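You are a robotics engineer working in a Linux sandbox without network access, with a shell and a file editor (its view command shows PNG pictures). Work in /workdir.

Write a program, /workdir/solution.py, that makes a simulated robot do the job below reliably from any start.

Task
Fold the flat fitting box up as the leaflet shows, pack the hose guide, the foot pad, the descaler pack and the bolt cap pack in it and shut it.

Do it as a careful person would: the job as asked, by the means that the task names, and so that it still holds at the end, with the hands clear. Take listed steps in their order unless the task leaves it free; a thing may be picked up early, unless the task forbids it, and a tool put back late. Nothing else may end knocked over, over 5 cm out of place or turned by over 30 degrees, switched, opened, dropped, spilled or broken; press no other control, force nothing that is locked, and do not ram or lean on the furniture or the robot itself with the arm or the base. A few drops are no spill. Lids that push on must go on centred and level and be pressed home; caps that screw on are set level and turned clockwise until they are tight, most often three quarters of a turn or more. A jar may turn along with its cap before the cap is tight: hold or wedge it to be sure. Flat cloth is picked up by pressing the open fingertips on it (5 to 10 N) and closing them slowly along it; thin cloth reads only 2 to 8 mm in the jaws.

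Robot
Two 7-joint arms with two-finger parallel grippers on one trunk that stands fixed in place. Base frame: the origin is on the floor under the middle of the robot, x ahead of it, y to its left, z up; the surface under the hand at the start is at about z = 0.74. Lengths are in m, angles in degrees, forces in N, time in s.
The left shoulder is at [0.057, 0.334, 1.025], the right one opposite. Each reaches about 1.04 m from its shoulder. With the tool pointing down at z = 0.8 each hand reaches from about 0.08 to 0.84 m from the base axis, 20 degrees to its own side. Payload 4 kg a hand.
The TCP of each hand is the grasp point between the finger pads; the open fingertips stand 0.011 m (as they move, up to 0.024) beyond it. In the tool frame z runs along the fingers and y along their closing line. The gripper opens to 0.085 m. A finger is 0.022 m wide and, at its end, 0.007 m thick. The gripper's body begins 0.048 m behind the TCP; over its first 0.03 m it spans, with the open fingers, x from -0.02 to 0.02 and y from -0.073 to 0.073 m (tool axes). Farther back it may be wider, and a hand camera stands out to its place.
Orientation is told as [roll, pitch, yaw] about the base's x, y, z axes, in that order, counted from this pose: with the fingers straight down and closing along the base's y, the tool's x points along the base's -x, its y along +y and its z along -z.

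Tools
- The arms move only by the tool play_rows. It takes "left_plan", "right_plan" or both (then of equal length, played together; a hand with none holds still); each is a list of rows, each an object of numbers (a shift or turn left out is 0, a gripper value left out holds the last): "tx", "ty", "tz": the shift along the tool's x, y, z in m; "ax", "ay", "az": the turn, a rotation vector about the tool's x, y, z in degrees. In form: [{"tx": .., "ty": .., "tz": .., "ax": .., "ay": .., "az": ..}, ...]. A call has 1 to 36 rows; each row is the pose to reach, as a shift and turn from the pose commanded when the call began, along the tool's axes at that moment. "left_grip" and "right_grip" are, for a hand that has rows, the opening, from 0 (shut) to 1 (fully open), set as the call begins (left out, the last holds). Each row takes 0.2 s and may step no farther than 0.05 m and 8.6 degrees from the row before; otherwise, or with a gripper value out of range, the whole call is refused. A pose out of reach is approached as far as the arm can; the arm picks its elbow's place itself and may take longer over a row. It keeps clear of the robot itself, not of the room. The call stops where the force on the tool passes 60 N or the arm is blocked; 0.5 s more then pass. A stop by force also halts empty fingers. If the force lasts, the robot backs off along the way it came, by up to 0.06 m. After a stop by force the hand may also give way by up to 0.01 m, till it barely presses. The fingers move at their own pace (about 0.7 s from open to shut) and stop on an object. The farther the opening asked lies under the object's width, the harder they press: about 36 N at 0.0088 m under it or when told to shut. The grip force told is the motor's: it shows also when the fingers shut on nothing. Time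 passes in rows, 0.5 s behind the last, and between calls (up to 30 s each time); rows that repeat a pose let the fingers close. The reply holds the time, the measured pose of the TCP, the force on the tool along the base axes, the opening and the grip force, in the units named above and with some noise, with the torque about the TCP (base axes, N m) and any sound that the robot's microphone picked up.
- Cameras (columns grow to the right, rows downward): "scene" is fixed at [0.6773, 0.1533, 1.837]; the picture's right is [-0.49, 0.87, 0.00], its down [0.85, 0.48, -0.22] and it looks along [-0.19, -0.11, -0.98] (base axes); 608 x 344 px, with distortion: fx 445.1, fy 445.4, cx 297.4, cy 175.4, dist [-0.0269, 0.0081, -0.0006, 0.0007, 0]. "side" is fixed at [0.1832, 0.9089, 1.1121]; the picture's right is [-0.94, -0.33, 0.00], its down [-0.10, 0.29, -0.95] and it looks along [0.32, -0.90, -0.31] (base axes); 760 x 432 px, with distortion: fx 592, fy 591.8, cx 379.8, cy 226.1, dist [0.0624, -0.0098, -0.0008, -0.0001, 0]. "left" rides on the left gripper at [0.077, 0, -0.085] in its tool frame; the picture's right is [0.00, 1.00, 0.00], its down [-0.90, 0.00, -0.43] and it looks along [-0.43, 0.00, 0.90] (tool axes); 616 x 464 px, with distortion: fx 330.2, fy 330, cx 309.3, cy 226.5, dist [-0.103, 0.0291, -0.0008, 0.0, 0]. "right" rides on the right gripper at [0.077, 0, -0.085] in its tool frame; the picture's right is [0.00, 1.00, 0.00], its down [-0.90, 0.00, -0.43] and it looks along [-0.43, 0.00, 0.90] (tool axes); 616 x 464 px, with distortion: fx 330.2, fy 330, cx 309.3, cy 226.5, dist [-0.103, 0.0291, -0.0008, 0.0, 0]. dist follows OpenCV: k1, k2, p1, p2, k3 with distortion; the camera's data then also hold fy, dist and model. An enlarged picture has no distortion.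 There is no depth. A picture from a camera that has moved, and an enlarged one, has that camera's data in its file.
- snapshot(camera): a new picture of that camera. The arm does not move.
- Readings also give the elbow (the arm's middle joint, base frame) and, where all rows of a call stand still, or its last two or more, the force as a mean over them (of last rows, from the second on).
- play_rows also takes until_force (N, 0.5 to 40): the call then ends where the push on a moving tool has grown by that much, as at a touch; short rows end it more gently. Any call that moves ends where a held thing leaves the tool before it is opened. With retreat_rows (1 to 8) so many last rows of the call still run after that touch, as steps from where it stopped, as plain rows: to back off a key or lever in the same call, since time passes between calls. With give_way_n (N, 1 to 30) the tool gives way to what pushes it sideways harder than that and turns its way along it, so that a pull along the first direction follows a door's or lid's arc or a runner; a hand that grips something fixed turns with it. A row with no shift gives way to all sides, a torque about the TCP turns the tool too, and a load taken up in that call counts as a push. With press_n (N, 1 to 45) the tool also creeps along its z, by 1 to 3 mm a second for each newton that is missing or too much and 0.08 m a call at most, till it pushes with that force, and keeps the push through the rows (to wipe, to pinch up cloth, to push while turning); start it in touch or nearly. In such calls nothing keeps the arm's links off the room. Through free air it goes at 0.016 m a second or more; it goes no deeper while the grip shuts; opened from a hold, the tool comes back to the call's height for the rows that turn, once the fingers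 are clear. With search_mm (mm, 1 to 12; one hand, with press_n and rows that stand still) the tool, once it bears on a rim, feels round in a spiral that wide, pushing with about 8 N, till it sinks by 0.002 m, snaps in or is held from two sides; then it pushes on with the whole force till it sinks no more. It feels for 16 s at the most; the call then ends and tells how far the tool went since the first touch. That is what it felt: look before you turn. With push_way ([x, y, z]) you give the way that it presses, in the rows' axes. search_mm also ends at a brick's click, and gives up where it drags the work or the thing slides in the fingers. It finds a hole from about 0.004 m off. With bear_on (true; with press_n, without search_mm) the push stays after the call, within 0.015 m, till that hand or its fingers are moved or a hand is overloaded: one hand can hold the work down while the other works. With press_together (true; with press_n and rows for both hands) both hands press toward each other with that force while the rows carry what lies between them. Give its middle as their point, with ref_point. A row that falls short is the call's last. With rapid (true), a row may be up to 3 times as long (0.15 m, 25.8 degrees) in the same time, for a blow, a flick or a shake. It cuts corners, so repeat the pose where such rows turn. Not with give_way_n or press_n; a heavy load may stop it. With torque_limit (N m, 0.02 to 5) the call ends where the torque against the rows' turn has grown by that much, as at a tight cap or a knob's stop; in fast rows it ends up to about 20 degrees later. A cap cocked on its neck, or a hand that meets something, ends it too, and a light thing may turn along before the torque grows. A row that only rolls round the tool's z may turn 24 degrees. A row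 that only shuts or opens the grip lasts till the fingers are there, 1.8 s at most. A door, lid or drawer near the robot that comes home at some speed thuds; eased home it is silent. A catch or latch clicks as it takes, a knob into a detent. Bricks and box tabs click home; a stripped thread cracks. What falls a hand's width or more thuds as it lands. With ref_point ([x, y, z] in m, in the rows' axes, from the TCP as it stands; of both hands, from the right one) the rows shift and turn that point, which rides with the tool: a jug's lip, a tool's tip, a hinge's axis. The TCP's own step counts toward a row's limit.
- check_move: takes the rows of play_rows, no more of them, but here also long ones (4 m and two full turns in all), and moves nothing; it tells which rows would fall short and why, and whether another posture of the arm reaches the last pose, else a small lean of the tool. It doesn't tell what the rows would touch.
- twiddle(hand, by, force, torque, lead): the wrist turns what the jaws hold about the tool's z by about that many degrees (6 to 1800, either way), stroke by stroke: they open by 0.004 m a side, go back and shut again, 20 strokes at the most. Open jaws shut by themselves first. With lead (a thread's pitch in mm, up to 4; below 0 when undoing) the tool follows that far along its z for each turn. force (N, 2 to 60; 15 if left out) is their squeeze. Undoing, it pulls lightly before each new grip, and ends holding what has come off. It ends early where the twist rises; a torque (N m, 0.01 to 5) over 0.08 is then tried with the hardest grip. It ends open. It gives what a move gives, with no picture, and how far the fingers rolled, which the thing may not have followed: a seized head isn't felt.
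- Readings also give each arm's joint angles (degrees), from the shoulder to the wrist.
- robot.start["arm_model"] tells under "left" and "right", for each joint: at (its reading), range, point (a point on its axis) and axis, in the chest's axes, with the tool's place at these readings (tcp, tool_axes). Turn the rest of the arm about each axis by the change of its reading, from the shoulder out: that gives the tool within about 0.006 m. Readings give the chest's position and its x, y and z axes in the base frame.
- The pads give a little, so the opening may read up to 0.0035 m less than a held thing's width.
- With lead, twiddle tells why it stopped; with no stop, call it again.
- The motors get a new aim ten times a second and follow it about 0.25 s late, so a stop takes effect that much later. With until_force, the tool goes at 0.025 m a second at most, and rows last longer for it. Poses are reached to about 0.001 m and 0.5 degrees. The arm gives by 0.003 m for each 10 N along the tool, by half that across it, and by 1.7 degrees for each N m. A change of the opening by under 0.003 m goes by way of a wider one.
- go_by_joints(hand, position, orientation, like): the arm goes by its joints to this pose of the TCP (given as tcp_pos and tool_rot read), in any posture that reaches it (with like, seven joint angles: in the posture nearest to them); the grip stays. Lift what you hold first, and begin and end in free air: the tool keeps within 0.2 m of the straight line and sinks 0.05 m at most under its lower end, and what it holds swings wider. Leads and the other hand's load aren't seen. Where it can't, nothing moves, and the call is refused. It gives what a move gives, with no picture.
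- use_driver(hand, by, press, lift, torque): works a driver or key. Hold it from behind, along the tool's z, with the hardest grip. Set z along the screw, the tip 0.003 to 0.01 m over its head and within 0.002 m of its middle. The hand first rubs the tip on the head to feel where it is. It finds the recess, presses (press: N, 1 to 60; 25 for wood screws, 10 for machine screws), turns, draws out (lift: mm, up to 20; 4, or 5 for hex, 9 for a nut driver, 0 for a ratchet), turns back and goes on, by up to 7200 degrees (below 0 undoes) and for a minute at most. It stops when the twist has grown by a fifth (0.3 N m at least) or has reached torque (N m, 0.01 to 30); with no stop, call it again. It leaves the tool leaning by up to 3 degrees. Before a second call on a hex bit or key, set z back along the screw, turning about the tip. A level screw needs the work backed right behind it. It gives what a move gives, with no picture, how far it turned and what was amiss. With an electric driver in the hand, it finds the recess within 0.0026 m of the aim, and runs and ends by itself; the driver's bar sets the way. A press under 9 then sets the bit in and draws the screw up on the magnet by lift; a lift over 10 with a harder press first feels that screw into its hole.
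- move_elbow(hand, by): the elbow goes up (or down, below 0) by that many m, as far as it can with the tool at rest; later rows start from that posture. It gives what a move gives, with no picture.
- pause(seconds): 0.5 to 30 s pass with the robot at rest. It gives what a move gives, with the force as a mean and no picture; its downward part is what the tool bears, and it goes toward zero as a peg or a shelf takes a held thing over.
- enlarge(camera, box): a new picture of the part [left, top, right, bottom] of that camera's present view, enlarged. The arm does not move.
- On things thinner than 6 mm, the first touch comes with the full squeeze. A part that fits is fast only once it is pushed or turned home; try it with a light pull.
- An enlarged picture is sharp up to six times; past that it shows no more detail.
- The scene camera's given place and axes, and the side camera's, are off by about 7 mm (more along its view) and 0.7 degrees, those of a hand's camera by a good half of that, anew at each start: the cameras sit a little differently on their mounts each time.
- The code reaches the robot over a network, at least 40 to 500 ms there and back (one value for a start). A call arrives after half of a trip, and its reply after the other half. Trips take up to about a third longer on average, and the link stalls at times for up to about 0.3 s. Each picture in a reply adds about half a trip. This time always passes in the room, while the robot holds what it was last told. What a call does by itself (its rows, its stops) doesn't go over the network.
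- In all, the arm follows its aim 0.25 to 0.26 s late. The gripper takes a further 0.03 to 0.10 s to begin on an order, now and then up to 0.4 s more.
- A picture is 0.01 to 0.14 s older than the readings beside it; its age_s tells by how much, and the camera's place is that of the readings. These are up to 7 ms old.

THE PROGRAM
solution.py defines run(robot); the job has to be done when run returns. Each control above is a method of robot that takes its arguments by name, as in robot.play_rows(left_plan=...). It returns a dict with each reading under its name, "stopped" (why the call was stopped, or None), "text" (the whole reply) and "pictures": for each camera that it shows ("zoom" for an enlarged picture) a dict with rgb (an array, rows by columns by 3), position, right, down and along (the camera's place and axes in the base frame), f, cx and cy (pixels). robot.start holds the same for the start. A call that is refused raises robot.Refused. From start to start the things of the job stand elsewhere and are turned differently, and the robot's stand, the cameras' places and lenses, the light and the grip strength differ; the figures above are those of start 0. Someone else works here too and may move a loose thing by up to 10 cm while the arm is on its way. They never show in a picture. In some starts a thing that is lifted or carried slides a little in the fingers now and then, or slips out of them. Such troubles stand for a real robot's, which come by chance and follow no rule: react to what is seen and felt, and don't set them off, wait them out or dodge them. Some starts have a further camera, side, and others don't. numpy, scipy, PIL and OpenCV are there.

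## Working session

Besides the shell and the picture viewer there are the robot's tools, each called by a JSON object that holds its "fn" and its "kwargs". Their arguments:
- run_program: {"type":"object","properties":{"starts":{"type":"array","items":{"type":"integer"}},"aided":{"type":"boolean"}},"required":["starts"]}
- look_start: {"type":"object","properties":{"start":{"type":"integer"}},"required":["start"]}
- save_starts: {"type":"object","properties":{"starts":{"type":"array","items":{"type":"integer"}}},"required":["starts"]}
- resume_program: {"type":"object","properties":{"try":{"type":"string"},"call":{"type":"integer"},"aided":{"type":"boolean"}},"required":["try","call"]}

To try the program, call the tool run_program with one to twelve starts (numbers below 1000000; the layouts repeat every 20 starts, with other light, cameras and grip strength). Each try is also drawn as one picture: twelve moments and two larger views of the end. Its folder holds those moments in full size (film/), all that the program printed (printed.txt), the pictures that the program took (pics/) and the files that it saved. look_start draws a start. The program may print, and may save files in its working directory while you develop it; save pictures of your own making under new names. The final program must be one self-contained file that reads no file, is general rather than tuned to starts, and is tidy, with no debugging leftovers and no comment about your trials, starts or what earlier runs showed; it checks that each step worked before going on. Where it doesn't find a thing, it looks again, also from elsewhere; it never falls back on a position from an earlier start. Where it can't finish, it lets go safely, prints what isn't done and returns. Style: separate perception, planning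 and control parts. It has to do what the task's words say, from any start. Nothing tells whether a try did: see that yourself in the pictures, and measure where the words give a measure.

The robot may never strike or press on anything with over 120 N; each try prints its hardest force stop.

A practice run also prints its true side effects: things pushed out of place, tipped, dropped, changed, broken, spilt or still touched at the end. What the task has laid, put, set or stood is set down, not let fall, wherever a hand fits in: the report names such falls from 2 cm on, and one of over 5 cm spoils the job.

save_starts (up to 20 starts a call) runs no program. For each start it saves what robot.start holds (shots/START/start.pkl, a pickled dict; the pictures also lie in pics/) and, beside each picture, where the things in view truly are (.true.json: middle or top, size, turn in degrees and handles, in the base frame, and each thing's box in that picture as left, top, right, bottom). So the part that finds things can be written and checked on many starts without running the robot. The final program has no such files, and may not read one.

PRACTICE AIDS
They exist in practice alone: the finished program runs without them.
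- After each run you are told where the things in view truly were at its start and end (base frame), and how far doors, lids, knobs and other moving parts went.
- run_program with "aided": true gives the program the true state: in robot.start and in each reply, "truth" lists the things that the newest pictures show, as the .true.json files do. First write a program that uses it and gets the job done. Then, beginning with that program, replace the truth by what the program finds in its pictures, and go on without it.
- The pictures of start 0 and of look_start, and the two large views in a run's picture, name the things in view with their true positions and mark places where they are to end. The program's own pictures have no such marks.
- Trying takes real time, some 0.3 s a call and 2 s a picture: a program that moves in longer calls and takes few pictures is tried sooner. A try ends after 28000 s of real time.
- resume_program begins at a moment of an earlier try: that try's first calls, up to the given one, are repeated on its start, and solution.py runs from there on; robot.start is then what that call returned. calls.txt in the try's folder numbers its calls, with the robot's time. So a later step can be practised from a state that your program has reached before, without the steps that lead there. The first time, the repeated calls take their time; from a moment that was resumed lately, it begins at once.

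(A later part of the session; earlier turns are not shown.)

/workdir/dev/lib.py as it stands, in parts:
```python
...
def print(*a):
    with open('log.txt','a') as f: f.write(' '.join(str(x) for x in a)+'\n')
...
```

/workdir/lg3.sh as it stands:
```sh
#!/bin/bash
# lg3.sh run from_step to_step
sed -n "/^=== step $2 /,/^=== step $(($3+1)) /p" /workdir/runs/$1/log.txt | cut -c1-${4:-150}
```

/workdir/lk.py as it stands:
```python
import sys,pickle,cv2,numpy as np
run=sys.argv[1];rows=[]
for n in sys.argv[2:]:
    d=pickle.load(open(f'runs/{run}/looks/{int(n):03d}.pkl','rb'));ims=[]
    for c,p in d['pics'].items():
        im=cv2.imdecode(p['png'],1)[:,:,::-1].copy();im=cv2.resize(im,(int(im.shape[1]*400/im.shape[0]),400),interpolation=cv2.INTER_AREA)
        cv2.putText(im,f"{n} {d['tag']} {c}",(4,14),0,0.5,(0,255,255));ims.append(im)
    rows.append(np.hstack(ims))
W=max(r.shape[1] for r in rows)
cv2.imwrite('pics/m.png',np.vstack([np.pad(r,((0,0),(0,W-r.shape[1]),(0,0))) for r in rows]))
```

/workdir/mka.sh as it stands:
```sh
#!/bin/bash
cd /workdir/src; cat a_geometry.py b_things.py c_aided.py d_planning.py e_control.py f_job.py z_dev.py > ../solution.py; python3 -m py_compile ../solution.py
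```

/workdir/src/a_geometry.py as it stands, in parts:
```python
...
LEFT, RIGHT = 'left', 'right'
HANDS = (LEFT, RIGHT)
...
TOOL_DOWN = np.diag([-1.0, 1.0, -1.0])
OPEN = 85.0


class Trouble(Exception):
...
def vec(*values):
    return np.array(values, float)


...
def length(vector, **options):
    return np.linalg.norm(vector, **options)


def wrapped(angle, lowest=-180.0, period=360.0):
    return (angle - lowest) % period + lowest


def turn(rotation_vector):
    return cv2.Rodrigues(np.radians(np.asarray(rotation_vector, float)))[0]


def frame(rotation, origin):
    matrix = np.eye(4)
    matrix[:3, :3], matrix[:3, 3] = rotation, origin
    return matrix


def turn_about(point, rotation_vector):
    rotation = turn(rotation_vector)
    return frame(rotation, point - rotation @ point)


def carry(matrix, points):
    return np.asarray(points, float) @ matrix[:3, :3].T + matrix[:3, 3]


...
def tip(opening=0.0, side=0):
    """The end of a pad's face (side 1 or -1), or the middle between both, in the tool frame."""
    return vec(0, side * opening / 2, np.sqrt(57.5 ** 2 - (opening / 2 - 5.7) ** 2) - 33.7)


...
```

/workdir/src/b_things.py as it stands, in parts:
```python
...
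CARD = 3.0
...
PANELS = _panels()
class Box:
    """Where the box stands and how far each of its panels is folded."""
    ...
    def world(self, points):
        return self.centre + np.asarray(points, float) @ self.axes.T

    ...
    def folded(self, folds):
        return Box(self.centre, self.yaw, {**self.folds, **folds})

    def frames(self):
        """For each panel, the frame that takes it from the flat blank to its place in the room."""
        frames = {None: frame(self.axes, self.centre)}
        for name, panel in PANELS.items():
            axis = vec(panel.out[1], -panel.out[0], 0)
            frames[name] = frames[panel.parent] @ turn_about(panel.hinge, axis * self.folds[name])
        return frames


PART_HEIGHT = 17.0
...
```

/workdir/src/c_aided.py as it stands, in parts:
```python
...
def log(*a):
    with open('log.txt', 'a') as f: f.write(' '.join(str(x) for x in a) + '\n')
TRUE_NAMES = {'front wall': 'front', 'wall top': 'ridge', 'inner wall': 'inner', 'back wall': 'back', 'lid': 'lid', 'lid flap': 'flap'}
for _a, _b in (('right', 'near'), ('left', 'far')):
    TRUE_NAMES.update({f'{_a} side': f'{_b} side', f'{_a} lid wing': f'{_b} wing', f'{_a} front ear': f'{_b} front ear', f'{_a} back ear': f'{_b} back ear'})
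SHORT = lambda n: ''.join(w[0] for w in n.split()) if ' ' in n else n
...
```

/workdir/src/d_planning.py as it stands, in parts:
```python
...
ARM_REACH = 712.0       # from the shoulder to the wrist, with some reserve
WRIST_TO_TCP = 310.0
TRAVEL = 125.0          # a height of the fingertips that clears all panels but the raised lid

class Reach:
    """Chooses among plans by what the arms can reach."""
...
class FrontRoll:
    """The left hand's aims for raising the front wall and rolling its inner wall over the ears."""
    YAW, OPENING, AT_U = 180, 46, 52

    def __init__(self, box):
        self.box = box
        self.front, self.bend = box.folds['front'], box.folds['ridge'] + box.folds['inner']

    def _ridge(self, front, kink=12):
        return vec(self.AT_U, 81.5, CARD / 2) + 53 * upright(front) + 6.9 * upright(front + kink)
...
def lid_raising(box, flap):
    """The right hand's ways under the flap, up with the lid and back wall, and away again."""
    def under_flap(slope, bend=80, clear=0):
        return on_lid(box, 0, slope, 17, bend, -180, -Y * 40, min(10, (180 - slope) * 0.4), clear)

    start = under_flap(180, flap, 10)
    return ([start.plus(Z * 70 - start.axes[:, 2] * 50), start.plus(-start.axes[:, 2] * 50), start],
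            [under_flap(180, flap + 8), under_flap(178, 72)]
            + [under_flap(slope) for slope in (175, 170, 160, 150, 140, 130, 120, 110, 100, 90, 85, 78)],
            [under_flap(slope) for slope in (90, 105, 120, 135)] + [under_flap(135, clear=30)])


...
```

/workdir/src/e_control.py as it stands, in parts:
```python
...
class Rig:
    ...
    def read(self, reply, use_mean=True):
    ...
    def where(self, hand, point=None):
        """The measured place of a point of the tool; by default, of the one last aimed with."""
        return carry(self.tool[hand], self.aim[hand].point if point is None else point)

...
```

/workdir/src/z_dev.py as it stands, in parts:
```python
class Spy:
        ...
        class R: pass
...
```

```bash
cd /workdir; for r in 041_start3 041_start12; do ./lg3.sh $r 4 5 200; done; ./lg3.sh 041_start10 3 4 200 | grep LOOK
```

```text
=== step 4 raise_front after call 118
119 206s raise_front:791 | l [0.9 198.1 125.8] F[-0.7 0.4 0.1] w0
120 208s catch_edge:713 | l [-0.5 197.6 74.6] F[0.2 -0.1 -0.2] w85
121 209s catch_edge:714 | l [1. 198. 4.1] F[0.1 -0.1 -0.5] w85
122 211s catch_edge:715 | l [1.8 197.5 0.5] F[-0.2 -0.1 3.3] w85
123 214s catch_edge:716 | l [2. 191.8 0.2] F[-1.2 12.8 2.8] w85
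124 217s lift_edge:721 | l [1.9 153.2 49.7] F[-3.1 5.4 9.4] w85
125 219s lift_edge:722 | l [1. 198.3 76.5] F[0. -0. 0.4] w85
  LOOK 17 lift_edge inner: [525. 105.] 1 tilt 0 ridge=2 inner=31
=== step 5 roll_front after call 128
129 223s roll_front:797 | l [51.8 222.6 65.4] F[0.2 -0. 0.3] w0
130 224s roll_front:798 | l [52.9 187.1 11. ] F[-0.8 0. 0.9] w0
131 227s roll_front:799 | l [53.4 93.6 95.8] F[-0.8 1. 0.9] w0
  LOOK 18 roll_front : [525. 106.] 1 tilt 0 front=57 ridge=10 inner=53
135 229s roll_front:802 | l [52.7 74.3 95.1] F[0.3 1.8 1.5] w47
136 232s roll_front:803 | l [52.9 45.8 41.3] F[0.5 -1.6 3.1] w47
  LOOK 19 roll_front : [525. 106.] 1 tilt 0 front=86 ridge=14 inner=115 ffe=89
140 234s roll_front:806 | l [52.9 72. 28.5] F[0.9 -2.6 2.1] w34
141 236s roll_front:806 | l [52.7 70.7 25.6] F[0.5 -4.6 2.6] w24
142 238s roll_front:806 | l [53. 74.5 25.1] F[-1.1 -2.7 5.7] w17
143 240s roll_front:806 | l [52.8 77.1 25.1] F[-0.7 -0.9 4.2] w11
144 242s roll_front:808 | l [53.1 77.8 23.6] F[-10.3 4.3 35. ] w9
145 244s let_go:704 | r [-1.7 -35.9 18.6] F[-0.1 0.1 0. ] w0
146 246s let_go:706 | r [-2.2 -36. 127. ] F[0.8 -0.5 -0.3] w0
147 248s roll_front:812 | r [-51.6 76.3 71. ] F[0.1 0.1 -0.4] w0
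148 250s roll_front:815 | r [-50.8 76.7 60.4] F[-2.8 -4.2 14.6] w0
     >> heard: click, click
149 252s roll_front:815 | r [-50.3 76.6 58.1] F[-5.5 -9.5 24.8] w0
150 254s roll_front:815 | r [-49.8 76.9 56.9] F[-6.7 -12.4 34. ] w0
151 256s roll_front:815 | r [-49.4 78.2 56.6] F[-10.1 -15.4 44.7] w0
152 257s let_go:704 | r [-49.3 78. 70.5] F[-0.5 -0.2 0.1] w0
153 259s let_go:706 | r [-49.3 79.5 124.4] F[0.8 -0.3 -1.2] w0
154 260s roll_front:817 | l [57.1 77.5 18.4] F[-2.7 0.4 9.1] w10
155 264s roll_front:819 | l [56.7 77.7 18.5] F[0.1 -0.1 0.1] w30
156 266s roll_front:820 | l [57.5 77.2 116.9] F[-0.7 -0.3 0.4] w30 | r [-77.8 -119.1 124.9] F[-0.1 -0.5 0.2] w0
  LOOK 20 roll_front : [527. 106.] 0 tilt 0 front=90 ridge=93 inner=86 fs=90 nfe=90
=== step 6 fold_wings_and_flap after call 159
=== step 4 raise_front after call 117
118 212s raise_front:791 | l [0.1 197.8 125.1] F[-0.7 -0.8 0. ] w0
119 214s catch_edge:713 | l [-0.6 197.8 74.9] F[0.1 -0.3 -0.5] w85
120 216s catch_edge:714 | l [-1.6 197.5 3.6] F[-0.4 -0.4 0.3] w85
121 218s catch_edge:715 | l [-1.2 197.9 0.2] F[-1.4 1.4 2.7] w85
122 221s catch_edge:716 | l [-0.8 191. 0.4] F[-1.4 13. 4.7] w86
123 223s lift_edge:721 | l [-0.3 151. 50. ] F[-2.4 4.4 9. ] w86
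124 226s lift_edge:722 | l [1. 197.7 75.5] F[-0.4 -0.6 0.7] w85
  LOOK 17 lift_edge inner: [568.  72.] -3 tilt 0 ridge=3 inner=33
=== step 5 roll_front after call 127
128 230s roll_front:797 | l [51.9 221.2 66.7] F[0.1 0.5 -0. ] w0
129 232s roll_front:798 | l [51.6 187.2 11.7] F[-0.3 0.5 0.5] w0
130 234s roll_front:799 | l [50.4 92.1 98.1] F[-0.5 1.4 -0.2] w0
  LOOK 18 roll_front : [568.  72.] -3 tilt 0 front=56 ridge=10 inner=54
134 237s roll_front:802 | l [53.9 75.4 94.5] F[-0.4 1.4 0.7] w45
135 240s roll_front:803 | l [53.1 46.3 39.8] F[-0.1 -2.4 3.2] w46
  LOOK 19 roll_front : [568.  72.] -3 tilt 0 front=85 ridge=14 inner=117 fs=89 ffe=89
139 243s roll_front:806 | l [53.2 73.4 25.8] F[1.1 -2.8 1.5] w35
140 245s roll_front:806 | l [52.8 71.9 23.5] F[-0.4 -5.7 2.3] w24
141 247s roll_front:806 | l [52.8 74.8 23.3] F[0. -4.2 3.6] w17
142 249s roll_front:806 | l [52.9 77.8 23. ] F[0.2 -2.2 3.2] w12
143 252s roll_front:808 | l [54.4 79.1 18.2] F[-10.7 4.1 32.3] w9
144 253s let_go:704 | r [0.8 -36.6 19. ] F[-0.1 -0.2 0.1] w0
145 256s let_go:706 | r [2.4 -36.8 123.9] F[-0.5 -0.1 -0.1] w0
146 259s roll_front:812 | r [-50.4 79.9 68.8] F[0.1 -0.1 -0.2] w0
147 261s roll_front:815 | r [-50. 83.8 58.9] F[-0.9 -0.3 12.4] w0
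148 263s roll_front:815 | r [-49. 86.1 57.4] F[-3.5 -1.9 24.7] w0
149 265s roll_front:815 | r [-48.9 87.3 57.1] F[-5.9 -4.6 34.2] w0
     >> heard: click, click
150 267s roll_front:815 | r [-48.5 88.1 56.2] F[-9.7 -7.5 45.4] w0
151 268s let_go:704 | r [-50.4 89.1 66.4] F[-0.4 0.3 0. ] w0 SHORT 8 0
152 270s let_go:706 | r [-49.1 88.1 124.9] F[-0.5 0.1 -1. ] w0
153 271s roll_front:817 | l [61.4 78.1 3.8] F[-8.6 1.9 26.2] w9
154 275s roll_front:819 | l [59.7 78.9 5. ] F[-0. -0.1 -0. ] w30 SHORT 19 0
155 277s roll_front:820 | l [61.1 79. 89.3] F[-0.1 0.1 0.2] w30 SHORT 16 0 | r [-77.5 -120.1 123.2] F[0.3 -0.6 0.1] w0
  LOOK 20 roll_front : [570.  72.] -3 tilt 0 front=90 ridge=80 inner=99 fs=91 ns=91 nfe=90
=== step 6 fold_wings_and_flap after call 158
  LOOK 13 hold : [454. 209.] -2 tilt 0 
  LOOK 14 hold : [455. 211.] -2 tilt 0 
  LOOK 15 fold_ear far front ear: [455. 211.] -2 tilt 0 ffe=87
  LOOK 16 fold_ear near front ear: [456. 211.] -1 tilt 0 nfe=85
  LOOK 17 lift_edge inner: [456. 211.] -1 tilt 0 ridge=3 inner=30
```

```bash
cd /workdir; python3 lk.py 041_start10 18 19 20
```

```text
(no output)
```

View /workdir/pics/m.png

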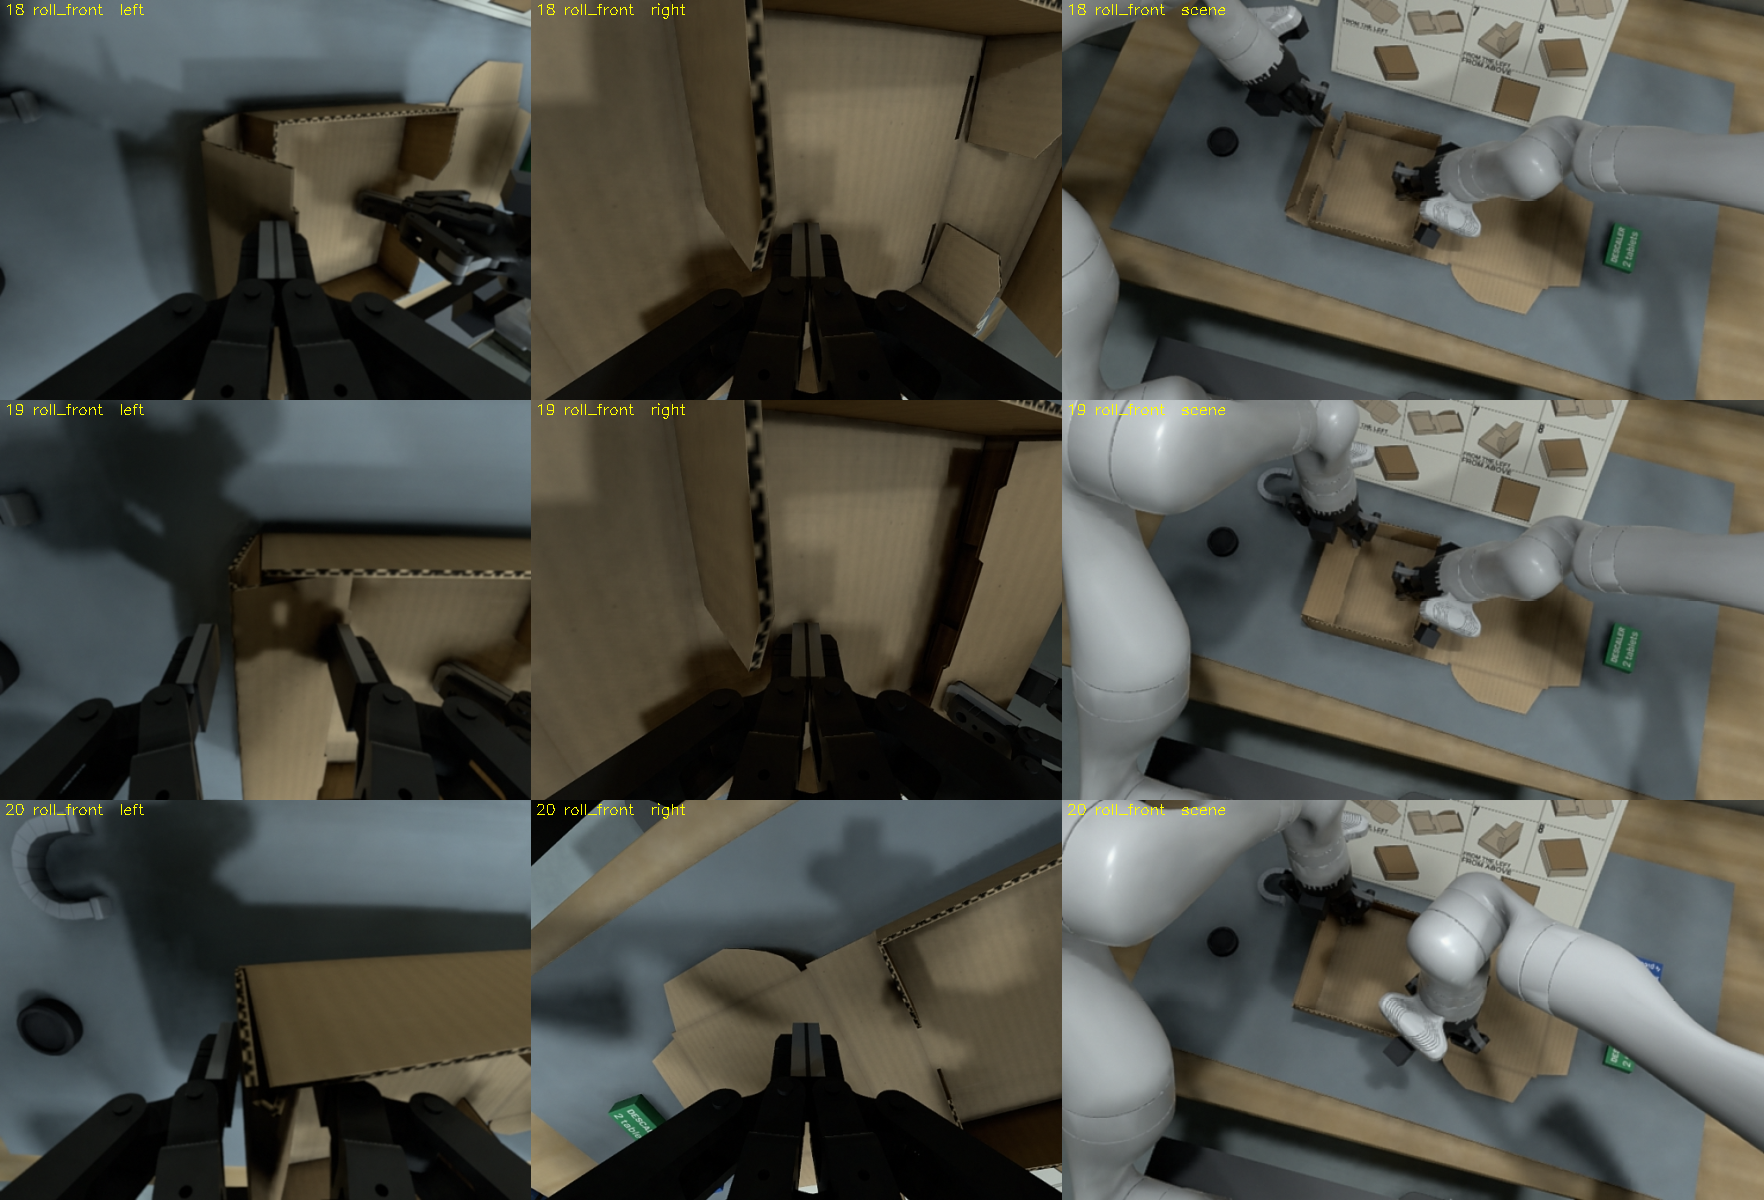

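```bash
cd /workdir; cat > dev/colstat.py <<'E'
import pickle,numpy as np,cv2,json,sys
sys.path.insert(0,'/workdir')
exec(open('src/a_geometry.py').read()); exec(open('src/b_things.py').read())
def proj(p,P):
    d=P/1000-np.array(p['position']);c=np.c_[d@p['right'],d@p['down'],d@p['along']]
    K=np.array([[p['f'],0,p['cx']],[0,p.get('fy',p['f']),p['cy']],[0,0,1]])
    return cv2.projectPoints(c,np.zeros(3),np.zeros(3),K,np.array(p.get('dist',[0]*5),float))[0][:,0],c
s=pickle.load(open('shots/0/start.pkl','rb'));print(s.keys());print({k:(v if k!='rgb' else v.shape) for k,v in s['pictures']['left'].items()})
d=pickle.load(open('runs/041_start3/looks/005.pkl','rb'));print({k:v for k,v in d['pics']['scene'].items() if k!='png'})
print({k:v for k,v in pickle.load(open('runs/041_start3/start.pkl','rb'))['pictures']['scene'].items() if k!='rgb'})
for n in range(20):
    s=pickle.load(open(f'shots/{n}/start.pkl','rb'));T={}
    import glob
    for f in glob.glob(f'shots/{n}/pics/*.true.json'):
        j=json.load(open(f))
        for t in (j if isinstance(j,list) else j['things']):T[t['name']]=t
    b=T['flat fitting box'];box=Box((b['centre'][0]*1000,b['centre'][1]*1000,749),b['yaw']-180)
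    U,V=np.meshgrid(np.linspace(-80,80,9),np.linspace(-270,180,20));I=box.world(np.c_[U.ravel(),V.ravel(),0*U.ravel()])
    O=box.world([(u,v,0) for u in(-160,-152,152,160) for v in range(-330,200,20)])
    o=f"{n:2d} z{b['foot_top_z'][0]*1000:.1f}"
    for c in('scene','left','right'):
        p=s['pictures'][c];im=p['rgb'].astype(float)
        o+=' | '
        for P in(I,O):
            q,cc=proj(p,P);k=(q[:,0]>0)&(q[:,0]<im.shape[1]-1)&(q[:,1]>0)&(q[:,1]<im.shape[0]*(1 if c=='scene' else .6)-1)&(np.hypot(cc[:,0],cc[:,1])<1.2*cc[:,2])
            v=im[q[k,1].astype(int),q[k,0].astype(int)]
            o+=f' {np.median(np.log((v[:,0]+6)/(v[:,2]+6))):5.2f} L{np.median(v[:,1]):3.0f}' if len(v)>3 else '     -    -'
    print(o)
E
python3 dev/colstat.py
```

```text
dict_keys(['stopped', 'text', 't', 'left_tcp_pos', 'left_tool_rot', 'left_wrist_force', 'left_ft_torque', 'left_gripper_width', 'left_finger_force', 'left_joint angles', 'left_elbow', 'right_tcp_pos', 'right_tool_rot', 'right_wrist_force', 'right_ft_torque', 'right_gripper_width', 'right_finger_force', 'right_joint angles', 'right_elbow', 'chest position', 'chest axes', 'pictures', 'arm_model'])
{'position': array([0.3913, 0.2732, 1.1019]), 'right': array([-4.0e-04,  1.0e+00, -1.4e-03]), 'down': array([0.9033, 0.001 , 0.4292]), 'along': array([ 0.4292, -0.001 , -0.9033]), 'f': 330.2, 'cx': 309.3, 'cy': 226.5, 'fy': 330.0, 'dist': array([-0.103 ,  0.0291, -0.0008,  0.    ,  0.    ]), 'model': 'radial', 'age_s': 0.034, 'rgb': (464, 616, 3)}
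{'position': array([0.135 , 0.1653, 1.805 ]), 'right': array([-0.502 , -0.8649,  0.    ]), 'down': array([-0.8158,  0.4735, -0.332 ]), 'along': array([ 0.2871, -0.1667, -0.9433]), 'f': 615.8, 'cx': 355.3, 'cy': 189.6, 'age_s': 0.035}
{'position': array([0.135 , 0.1653, 1.805 ]), 'right': array([-0.502 , -0.8649,  0.    ]), 'down': array([-0.8158,  0.4735, -0.332 ]), 'along': array([ 0.2871, -0.1667, -0.9433]), 'f': 435.3, 'cx': 297.4, 'cy': 175.4, 'fy': 435.6, 'dist': array([-0.0269,  0.0081, -0.0006,  0.0007,  0.    ]), 'model': 'radial', 'age_s': 0.037}
 0 z749.0 |   0.45 L 91 -0.07 L106 |   0.40 L 93 -0.12 L117 |   0.53 L 79  0.00 L 98
 1 z749.0 |   0.44 L 80  0.08 L116 |   0.42 L 85 -0.11 L121 |   0.42 L 78 -0.12 L116
 2 z749.0 |   0.37 L 95 -0.13 L103 |   0.32 L130 -0.17 L154 |   0.35 L 96 -0.17 L116
 3 z749.0 |   0.38 L 88 -0.13 L105 |   0.38 L 89 -0.13 L110 |   0.38 L 70 -0.15 L 74
 4 z749.0 |   0.24 L 89 -0.09 L114 |   0.28 L 80 -0.23 L 76 |   0.29 L 86 -0.23 L 84
 5 z749.0 |   0.45 L 82 -0.08 L 97 |   0.46 L 86 -0.06 L104 |   0.44 L 78 -0.10 L 93
 6 z749.0 |   0.33 L 89 -0.14 L104 |   0.40 L116 -0.08 L105 |   0.38 L108 -0.11 L 99
 7 z749.0 |   0.28 L 90 -0.00 L 96 |   0.26 L112 -0.22 L100 |   0.25 L 96 -0.25 L115
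 8 z749.0 |   0.35 L 85 -0.01 L119 |   0.33 L 93 -0.18 L 95 |   0.35 L 91 -0.17 L108
 9 z749.0 |   0.47 L 95  0.14 L109 |   0.36 L104 -0.14 L 86 |   0.37 L109 -0.13 L 92
10 z749.0 |   0.36 L 95 -0.13 L104 |   0.28 L113 -0.19 L117 |   0.32 L100 -0.19 L111
11 z749.0 |   0.35 L 78 -0.16 L 95 |   0.36 L101 -0.14 L 98 |   0.35 L 72 -0.18 L102
12 z749.0 |   0.46 L 81 -0.05 L 94 |   0.38 L100 -0.13 L135 |   0.41 L 83 -0.12 L104
13 z749.0 |   0.38 L100 -0.04 L116 |   0.41 L117 -0.06 L102 |   0.32 L118 -0.17 L108
14 z749.0 |   0.33 L106 -0.02 L 96 |   0.42 L104 -0.06 L 97 |   0.33 L 98 -0.18 L 85
15 z749.0 |   0.22 L 93 -0.26 L113 |   0.41 L104 -0.07 L105 |   0.29 L 92 -0.22 L116
16 z749.0 |   0.32 L106 -0.18 L112 |   0.38 L 98 -0.11 L 85 |   0.36 L 89 -0.16 L 86
17 z749.0 |   0.32 L 88 -0.18 L 92 |   0.34 L120 -0.15 L100 |   0.38 L 93 -0.12 L 82
18 z749.0 |   0.29 L 91 -0.22 L 92 |   0.29 L100 -0.21 L 93 |   0.22 L 93 -0.29 L 96
19 z749.0 |   0.46 L 72 -0.07 L 72 |   0.40 L 97 -0.10 L 78 |   0.46 L 91 -0.06 L 92
```

```bash
cd /workdir; cat > src/c_perception.py <<'E'

# ======================================================================== perception

SCENE = 'scene'
TYPICAL_TINT = 0.37     # log of red over blue on the card; the board is bluer by TINT_SPAN
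TINT_SPAN = 0.5


def rim_of(outline, spacing):
    """Points spread along a flat outline, and the outward direction at each."""
    corners = np.c_[outline, np.zeros(len(outline))]
    sides = np.roll(corners, -1, axis=0) - corners
    sense = np.sign(np.cross(corners, sides)[:, 2].sum())
    ends = np.cumsum(length(sides, axis=1))
    ways = np.arange(spacing / 2, ends[-1], spacing)
    on = np.searchsorted(ends, ways)
    along = sides[on] / length(sides[on], axis=1, keepdims=True)
    return corners[on] + sides[on] - along * (ends[on] - ways)[:, None], sense * np.cross(along, Z)


def limbs_of(tool, opening, elbow, shoulder):
    """Balls, as rows of a middle and a radius, that cover one arm."""
    end, half = tip(opening)[2], opening / 2
    hand = [(0, 0, -65, 38), (0, 0, -105, 45), (0, 0, -140, 48), (77, 0, -85, 34), (55, 0, -165, 52)]
    for side in (1, -1):
        hand += [(0, side * y, z, radius) for y, z, radius in (
            (half + 4, end - 7, 15), (half + 5, end - 22, 16), (half + 7, end - 37, 18), (half + 18, end - 52, 22),
            (half / 2 + 38, -48, 25), (48, -72, 26))]
    hand = np.array(hand, float)
    joints = [carry(tool, -Z * 170), carry(tool, -Z * WRIST_TO_TCP), elbow, shoulder]
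    arm = np.vstack([np.linspace(a, b, 11) for a, b in zip(joints, joints[1:])])
    return np.vstack([np.c_[carry(tool, hand[:, :3]), hand[:, 3]], np.c_[arm, np.full(len(arm), 60.0)]])


class Camera:
    """What has been learnt about a camera: the error of its mount, and its colour cast."""

    def __init__(self, doubt):
        self.doubt, self.error, self.tint = np.array(doubt, float), np.zeros(6), TYPICAL_TINT


class View:
    """A picture without distortion, with the limbs that may hide things in it."""

    def __init__(self, camera, picture, limbs):
        self.camera, self.limbs = camera, limbs
        self.given = frame(np.c_[picture['right'], picture['down'], picture['along']],
                           1000 * np.array(picture['position']))
        self.focus, self.middle = vec(picture['f'], picture.get('fy', picture['f'])), vec(picture['cx'], picture['cy'])
        lens = np.vstack([np.c_[np.diag(self.focus), self.middle], Z])
        rgb = cv2.undistort(picture['rgb'], lens, np.array(picture.get('dist', np.zeros(5)), float))
        self.logs = np.log(cv2.GaussianBlur(rgb.astype(np.float32), (0, 0), 0.7) + 6)

    @property
    def pose(self):
        return self.given @ frame(turn(self.camera.error[3:]), self.camera.error[:3])

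    def read(self, points):
        """The logs of red, green and blue at a table of points; not a number outside the picture."""
        pose = self.pose
        local = (points - pose[:3, 3]) @ pose[:3, :3]
        pixels = local[..., :2] / np.maximum(local[..., 2:], 1e-3) * self.focus + self.middle
        return cv2.remap(self.logs, np.clip(pixels, -9, 9999).astype(np.float32), None, cv2.INTER_LINEAR,
                         borderValue=(np.nan,) * 3)

    def cardness(self, logs):
        """From 0 for the board's colour to 1 for the card's."""
        return np.clip(1 + (logs[..., 0] - logs[..., 2] - self.camera.tint) / TINT_SPAN, 0, 1)

    def clear(self, points):
        """Which of these points no arm hides."""
        eye = self.pose[:3, 3]
        balls = self.limbs[length(self.limbs[:, :3] - eye, axis=1) > self.limbs[:, 3] + 3]
        distance = length(points - eye, axis=1, keepdims=True)
        along = (points - eye) / distance @ (balls[:, :3] - eye).T
        miss = np.sum((balls[:, :3] - eye) ** 2, axis=1) - along ** 2
        return ~np.any((miss < balls[:, 3] ** 2) & (along > 0) & (along < distance + balls[:, 3]), axis=1)


# ------------------------------------------------------------------------ the box

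Edges = namedtuple('Edges', 'index place along out free')


class BoxModel:
    """The edges of all panels, and which of them bound the box as a camera sees it."""
    CORNER = vec(-150, -340)

    def __init__(self):
        rims = [rim_of(panel.outline, 7) for panel in PANELS.values()]
        point, out = (np.vstack(column) for column in zip(*rims))
        self.panel = np.tile(np.concatenate([np.full(len(rim[0]), k) for k, rim in enumerate(rims)]), 2)
        self.point, self.out = np.vstack([point, point + Z * CARD]), np.vstack([out, out])
        self.face = np.repeat([-Z, Z], len(point), axis=0)
        self.masks = np.zeros((len(PANELS), 540, 300), np.uint8)
        for mask, panel in zip(self.masks, PANELS.values()):
            cv2.fillPoly(mask, [np.round(panel.outline - self.CORNER).astype(np.int32)], 1)

    def places(self, frames, index):
        frames = frames[self.panel[index]]
        return np.einsum('nij,nj->ni', frames[:, :3, :3], self.point[index]) + frames[:, :3, 3]

    def first_hit(self, frames, eye, points):
        """For the rays through some points: the panel met first, or -1, and how far behind the point."""
        rays = points - eye
        first, share = np.full(len(points), -1), np.full(len(points), np.inf)
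        for k, (panel_frame, mask) in enumerate(zip(frames, self.masks)):
            origin, ways = (eye - panel_frame[:3, 3]) @ panel_frame[:3, :3], rays @ panel_frame[:3, :3]
            for face in (0, CARD):
                at = (face - origin[2]) / np.where(np.abs(ways[:, 2]) < 1e-6, 1e-6, ways[:, 2])
                cell = np.clip(origin[:2] + at[:, None] * ways[:, :2] - self.CORNER + 0.5, 0, (299, 539)).astype(int)
                nearer = (mask[cell[:, 1], cell[:, 0]] > 0) & (at > 0) & (at < share)
                first[nearer], share[nearer] = k, at[nearer]
        return first, (share - 1) * length(rays, axis=1)

    def edges(self, box, view):
        """The contours that show in a view; `free` ones have the board behind them, the others card."""
        frames, eye = box.frames(), view.pose[:3, 3]
        place = self.places(frames, slice(None))
        out, face = (np.einsum('nij,nj->ni', frames[self.panel, :3, :3], way) for way in (self.out, self.face))
        index = np.flatnonzero((np.sum(out * (eye - place), axis=1) * np.sum(face * (eye - place), axis=1) < 0)
                               & np.isfinite(view.read(place[None])[0, :, 0]))
        place, out, face = place[index], out[index], face[index]
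        along = np.cross(face, out)
        across = np.cross(along, place - eye)
        across *= np.sign(np.sum(across * (out + face), axis=1, keepdims=True)) / length(across, axis=1, keepdims=True)
        behind, depth = self.first_hit(frames, eye, np.vstack([place + 1.5 * across, place + 5 * across]))
        (behind, farther), depth = behind.reshape(2, -1), depth[:len(index)]
        free = (behind < 0) & (farther < 0)
        on_card = (behind >= 0) & (farther >= 0) & (depth > 7)
        keep = (free | on_card) & view.clear(place) & view.clear(place + 4 * across)
        return Edges(index[keep], place[keep], along[keep], across[keep], free[keep])


def edge_search(view, edges, reach):
    """How far outside each expected edge the picture shows one, and how clearly."""
    if not len(edges.index):
        return np.zeros(0), np.zeros(0)
    offsets = np.arange(-reach, reach + 0.01, 0.5)
    half = np.maximum(1.0, 1.4 * length(edges.place - view.pose[:3, 3], axis=1) / view.focus[0])[:, None]
    inner, outer = (view.read(edges.place[:, None] + (offsets + side * half)[..., None] * edges.out[:, None])
                    for side in (-1, 1))
    card_in, card_out = view.cardness(inner), view.cardness(outer)
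    shade = np.tanh(np.abs(inner - outer)[..., 1] / 0.4) * np.minimum(card_in, card_out)
    clarity = np.nan_to_num(np.where(edges.free[:, None], np.tanh(1.5 * (card_in - card_out)), shade))
    best = np.argmax(clarity * (1 - 0.3 * (offsets / reach) ** 2), axis=1)
    return offsets[best], clarity[np.arange(len(best)), best]


class BoxFinder:
    """Fits the box's place and folds to the edges in some views."""
    FAINT = 0.35

    def __init__(self):
        self.model = BoxModel()

    def evidence(self, box, views):
        """Positive where the pictures show the edges that this box would have, negative where they don't."""
        total = 0.0
        for view in views:
            edges = self.model.edges(box, view)
            clarity = edge_search(view, edges, 2.0)[1]
            total += np.sum(np.where(edges.free, clarity - self.FAINT, 0.5 * (clarity - self.FAINT)))
        return total

    def agreement(self, box, views):
        """The share of the box's outline against the board that the pictures bear out."""
        found = []
        for view in views:
            edges = self.model.edges(box, view)
            found += list(edge_search(view, edges, 2.5)[1][edges.free] > self.FAINT)
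        return np.sum(found) / max(len(found), 40)

    def search_place(self, box, views, reach, spacing, turns):
        """The best of a grid of places round the given one, by the colours on both sides of the outline."""
        steps = np.arange(-reach, reach + 1, spacing)
        shifts = np.array([(x, y, 0) for x in steps for y in steps], float)
        scores = np.zeros((len(turns), len(shifts)))
        for view in views:
            edges = self.model.edges(box, view)
            place, out = edges.place[edges.free][::2], edges.out[edges.free][::2]
            for score, angle in zip(scores, turns if len(place) else ()):
                spin = turn_about(box.centre, Z * angle)
                inner, outer = (view.cardness(view.read(carry(spin, place + side * spacing * out) + shifts[:, None]))
                                for side in (-0.8, 0.8))
                score += np.nansum(inner - outer, axis=1)
        angle, shift = np.unravel_index(np.argmax(scores), scores.shape)
        return Box(box.centre + shifts[shift], box.yaw + turns[angle], box.folds)

    def search_fold(self, box, views, name, angles):
        """The best of some angles for one panel, with a slight liking for the one expected."""
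        def score(angle):
            return self.evidence(box.folded({name: angle}), views) - np.log1p(((angle - box.folds[name]) / 8) ** 2)
        return box.folded({name: max(angles, key=score)})

    def refine(self, box, views, loose=(), cameras=(), reaches=(8, 5, 3, 2)):
        """Least squares on the edges found. With cameras, also fits their mounts and the board's height."""
        names = list(PANELS)[1:]
        expected = np.r_[box.centre, box.yaw, [box.folds[name] for name in names], np.zeros(6 * len(cameras))]
        doubt = np.concatenate([(15, 15, 15 if cameras else 0.01, 4), [10 if name in loose else 1.5 for name in names],
                                *(camera.doubt for camera in cameras)])
        state = np.r_[expected[:4 + len(names)], np.ravel([camera.error for camera in cameras])]

        def adopt(values):
            for camera, error in zip(cameras, values[4 + len(names):].reshape(-1, 6)):
                camera.error = error
            return Box(values[:3], values[3], {**box.folds, **dict(zip(names, values[4:]))})

        for reach in reaches:
            sightings = [self._sightings(adopt(state), view, reach) for view in views]
            trust = np.concatenate([sighting[2] for sighting in sightings])

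            def misses(values):
                frames = adopt(values).frames()
                return np.concatenate([np.sum(carry(np.linalg.inv(view.pose), self.model.places(frames, index))
                                              * normal, axis=1) for view, (index, normal, _) in zip(views, sightings)])

            miss = misses(state)
            slope = np.array([misses(state + 0.01 * unit) - miss for unit in np.eye(len(state))]).T / 0.01
            change = np.zeros(len(state))
            for scale in reach * vec(1, 0.6, 0.4, 0.4):
                weight = trust / (1 + ((miss + slope @ change) / scale) ** 2) ** 2
                change = np.linalg.solve(slope.T * weight @ slope + np.diag(doubt ** -2),
                                         (expected - state) / doubt ** 2 - slope.T @ (weight * miss))
            state = state + change
        return adopt(state)

    def _sightings(self, box, view, reach):
        """The edges found, each with the plane through it and the camera, and its weight."""
        edges = self.model.edges(box, view)
        offset, clarity = edge_search(view, edges, reach)
        pose = view.pose
        rays = edges.place + offset[:, None] * edges.out - pose[:3, 3]
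        normal = np.cross(edges.along, rays) @ pose[:3, :3]
        blur = 1.5 + 1.5 * length(rays, axis=1) / view.focus[0]
        trust = (clarity > self.FAINT) * clarity * np.where(edges.free, 1, 0.25) / blur ** 2
        return edges.index, normal / length(normal, axis=1, keepdims=True), trust
E
python3 - <<'E'
import re
p='/workdir/src/b_things.py';s=open(p).read()
s=s.replace("""        return frames

""","""        return np.array([frames[name] for name in PANELS])

""",1)
open(p,'w').write(s)
p='/workdir/src/a_geometry.py';s=open(p).read()
s=s.replace("OPEN = 85.0\n","OPEN = 85.0\nWRIST_TO_TCP = 310.0\n",1)
open(p,'w').write(s)
p='/workdir/src/d_planning.py';s=open(p).read()
s=s.replace("WRIST_TO_TCP = 310.0\n","",1)
open(p,'w').write(s)
E
grep -n "frames()" src/*.py
cat > dev/off.py <<'E'
import pickle,sys,time,glob,os
for f in('a_geometry','b_things','c_perception','d_planning'):exec(open(f'/workdir/src/{f}.py').read())
np.set_printoptions(suppress=True,linewidth=200,precision=1)
TRUE_NAMES = {'front wall': 'front', 'wall top': 'ridge', 'inner wall': 'inner', 'back wall': 'back', 'lid': 'lid', 'lid flap': 'flap'}
for _a, _b in (('right', 'near'), ('left', 'far')):
    TRUE_NAMES.update({f'{_a} side': f'{_b} side', f'{_a} lid wing': f'{_b} wing', f'{_a} front ear': f'{_b} front ear', f'{_a} back ear': f'{_b} back ear'})
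SHORT = lambda n: ''.join(w[0] for w in n.split()) if ' ' in n else n
def true_box(T):
    b=T['flat fitting box'];box=Box((b['centre'][0]*1000,b['centre'][1]*1000,749),wrapped(b['yaw']-180))
    for n,m in TRUE_NAMES.items():
        if n in T: box.folds[m]=T[n]['now']
    return box
def new_cams(): return {LEFT:Camera((3,)*3+(.4,)*3),RIGHT:Camera((3,)*3+(.4,)*3),SCENE:Camera((6,6,10)+(.7,)*3)}
def load(run,n,cams):
    d=pickle.load(open(f'/workdir/runs/{run}/looks/{n:03d}.pkl','rb'));R=Reach(pickle.load(open(f'/workdir/runs/{run}/start.pkl','rb')))
    limbs=np.vstack([limbs_of(d['tool'][h],d['opening'][h],d['elbow'][h],R.shoulder[h]) for h in HANDS])
    V=[]
    for c,p in d['pics'].items():
        p['rgb']=cv2.imdecode(p['png'],1);V.append(View(cams[c.split('/')[0]],p,limbs))
    return d,V
def pix(view,P):
    pose=view.pose;l=(P-pose[:3,3])@pose[:3,:3];return l[...,:2]/l[...,2:]*view.focus+view.middle
def draw(F,box,V,tag='',H=420):
    ims=[]
    for v in V:
        im=np.clip((np.exp(v.logs)-6)*1.3,0,255).astype(np.uint8)[:,:,::-1].copy();k=H/im.shape[0];im=cv2.resize(im,None,fx=k,fy=k)
        e=F.model.edges(box,v);o,c=edge_search(v,e,2.5)
        for q,fr,cc in zip((pix(v,e.place)+.5)*k-.5,e.free,c):
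            cv2.circle(im,tuple(np.round(q).astype(int)),1,((0,255,0) if fr else (255,255,0)) if cc>F.FAINT else ((0,0,255) if fr else (255,0,255)),-1)
        cv2.putText(im,tag,(4,14),0,0.5,(0,255,255));ims.append(im[:H])
    return np.hstack(ims)
def save(rows):
    W=max(r.shape[1] for r in rows);cv2.imwrite('/workdir/pics/m.png',np.vstack([np.pad(r,((0,0),(0,W-r.shape[1]),(0,0))) for r in rows]))
def diff(b,t,th=3): return f"{t.local(b.centre)} {b.yaw-t.yaw:.1f} "+' '.join(f'{SHORT(n)}={b.folds[n]:.0f}/{t.folds[n]:.0f}' for n in PANELS if abs(b.folds[n]-t.folds[n])>th)
E
cat > dev/t1.py <<'E'
exec(open('/workdir/dev/off.py').read())
F=BoxFinder()
for run in ('040_start2','040_start8','041_start3','041_start10','041_start12'):
    cams=new_cams();V=[]
    for n in range(3): d,v=load(run,n,cams);V+=v
    t=true_box(d['truth']);t0=time.time()
    b=F.search_place(Box((520,50,745),0),V[2:3]+V[:2],200,14,np.arange(-30,31,5));print(run,diff(b,t),round(time.time()-t0,1))
    b=F.refine(b,V,cameras=list(cams.values()),reaches=(14,10,6,4,3,2,2));print(diff(b,t,1),round(time.time()-t0,1),F.agreement(b,V))
    for c in cams.values():print('  ',c.error)
    if run=='041_start3':save([draw(F,b,V[k:k+3]) for k in(0,3,6)])
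E
python3 dev/t1.py
```

```text
src/c_perception.py:118:        frames, eye = box.frames(), view.pose[:3, 3]
src/c_perception.py:214:                frames = adopt(values).frames()
040_start2 [ 8.3 -4.4 -4. ] -1.0  0.5
[-1.1  1.7 -4. ] 0.1  1.6 0.9947526236881559
   [-0.3  1.2 -3.5 -0.2 -0.  -0.1]
   [ 1.8 -1.5  2.1  0.2  0.4  0. ]
   [-1.8  0.  13.8 -0.4 -0.4 -0.3]
040_start8 [-15.    0.8  -4. ] 2.0  1.3
[-1.8  0.4  4.7] 0.0  2.7 0.9959448499594485
   [ 0.5  0.1  4.4 -0.2  0.1 -0.1]
   [ 1.1  2.7 -2.5 -0.3  0.2  0.1]
   [ 0.1 -2.9  1.6  0.7 -0.1 -0.1]
041_start3 [ 7.  -1.9 -4. ] 1.0  0.7
[-0.1  1.8  5.4] 0.1  1.8 0.9945904173106646
   [ 2.2  1.2  1.7 -0.2  0.3 -0.4]
   [ 0.4  1.  -0.4 -0.1  0.1 -0.2]
   [ 1.1 -1.   3.8  0.1  0.3 -0.1]
041_start10 [ 4.7  6.3 -4. ] -2.0  1.4
[-0.1 -0.9  2.9] 0.3  2.1 0.992918961447679
   [-1.5  3.   3.4 -0.3 -0.1 -0.1]
   [-2.   2.1 -0.9 -0.2 -0.1 -0.6]
   [ 0.4  1.8 -0.5 -0.5  0.1  0.3]
041_start12 [ 3.8  3.3 -4. ] -1.0  0.6
[0.2 1.3 0.3] -0.4  1.4 0.9955089820359282
   [-1.5  0.   0.6 -0.1 -0.2  0.2]
   [-1.9 -0.2 -0.6  0.  -0.2  0. ]
   [-3.5 -0.8  1.2  0.2 -0.8  0.5]
```

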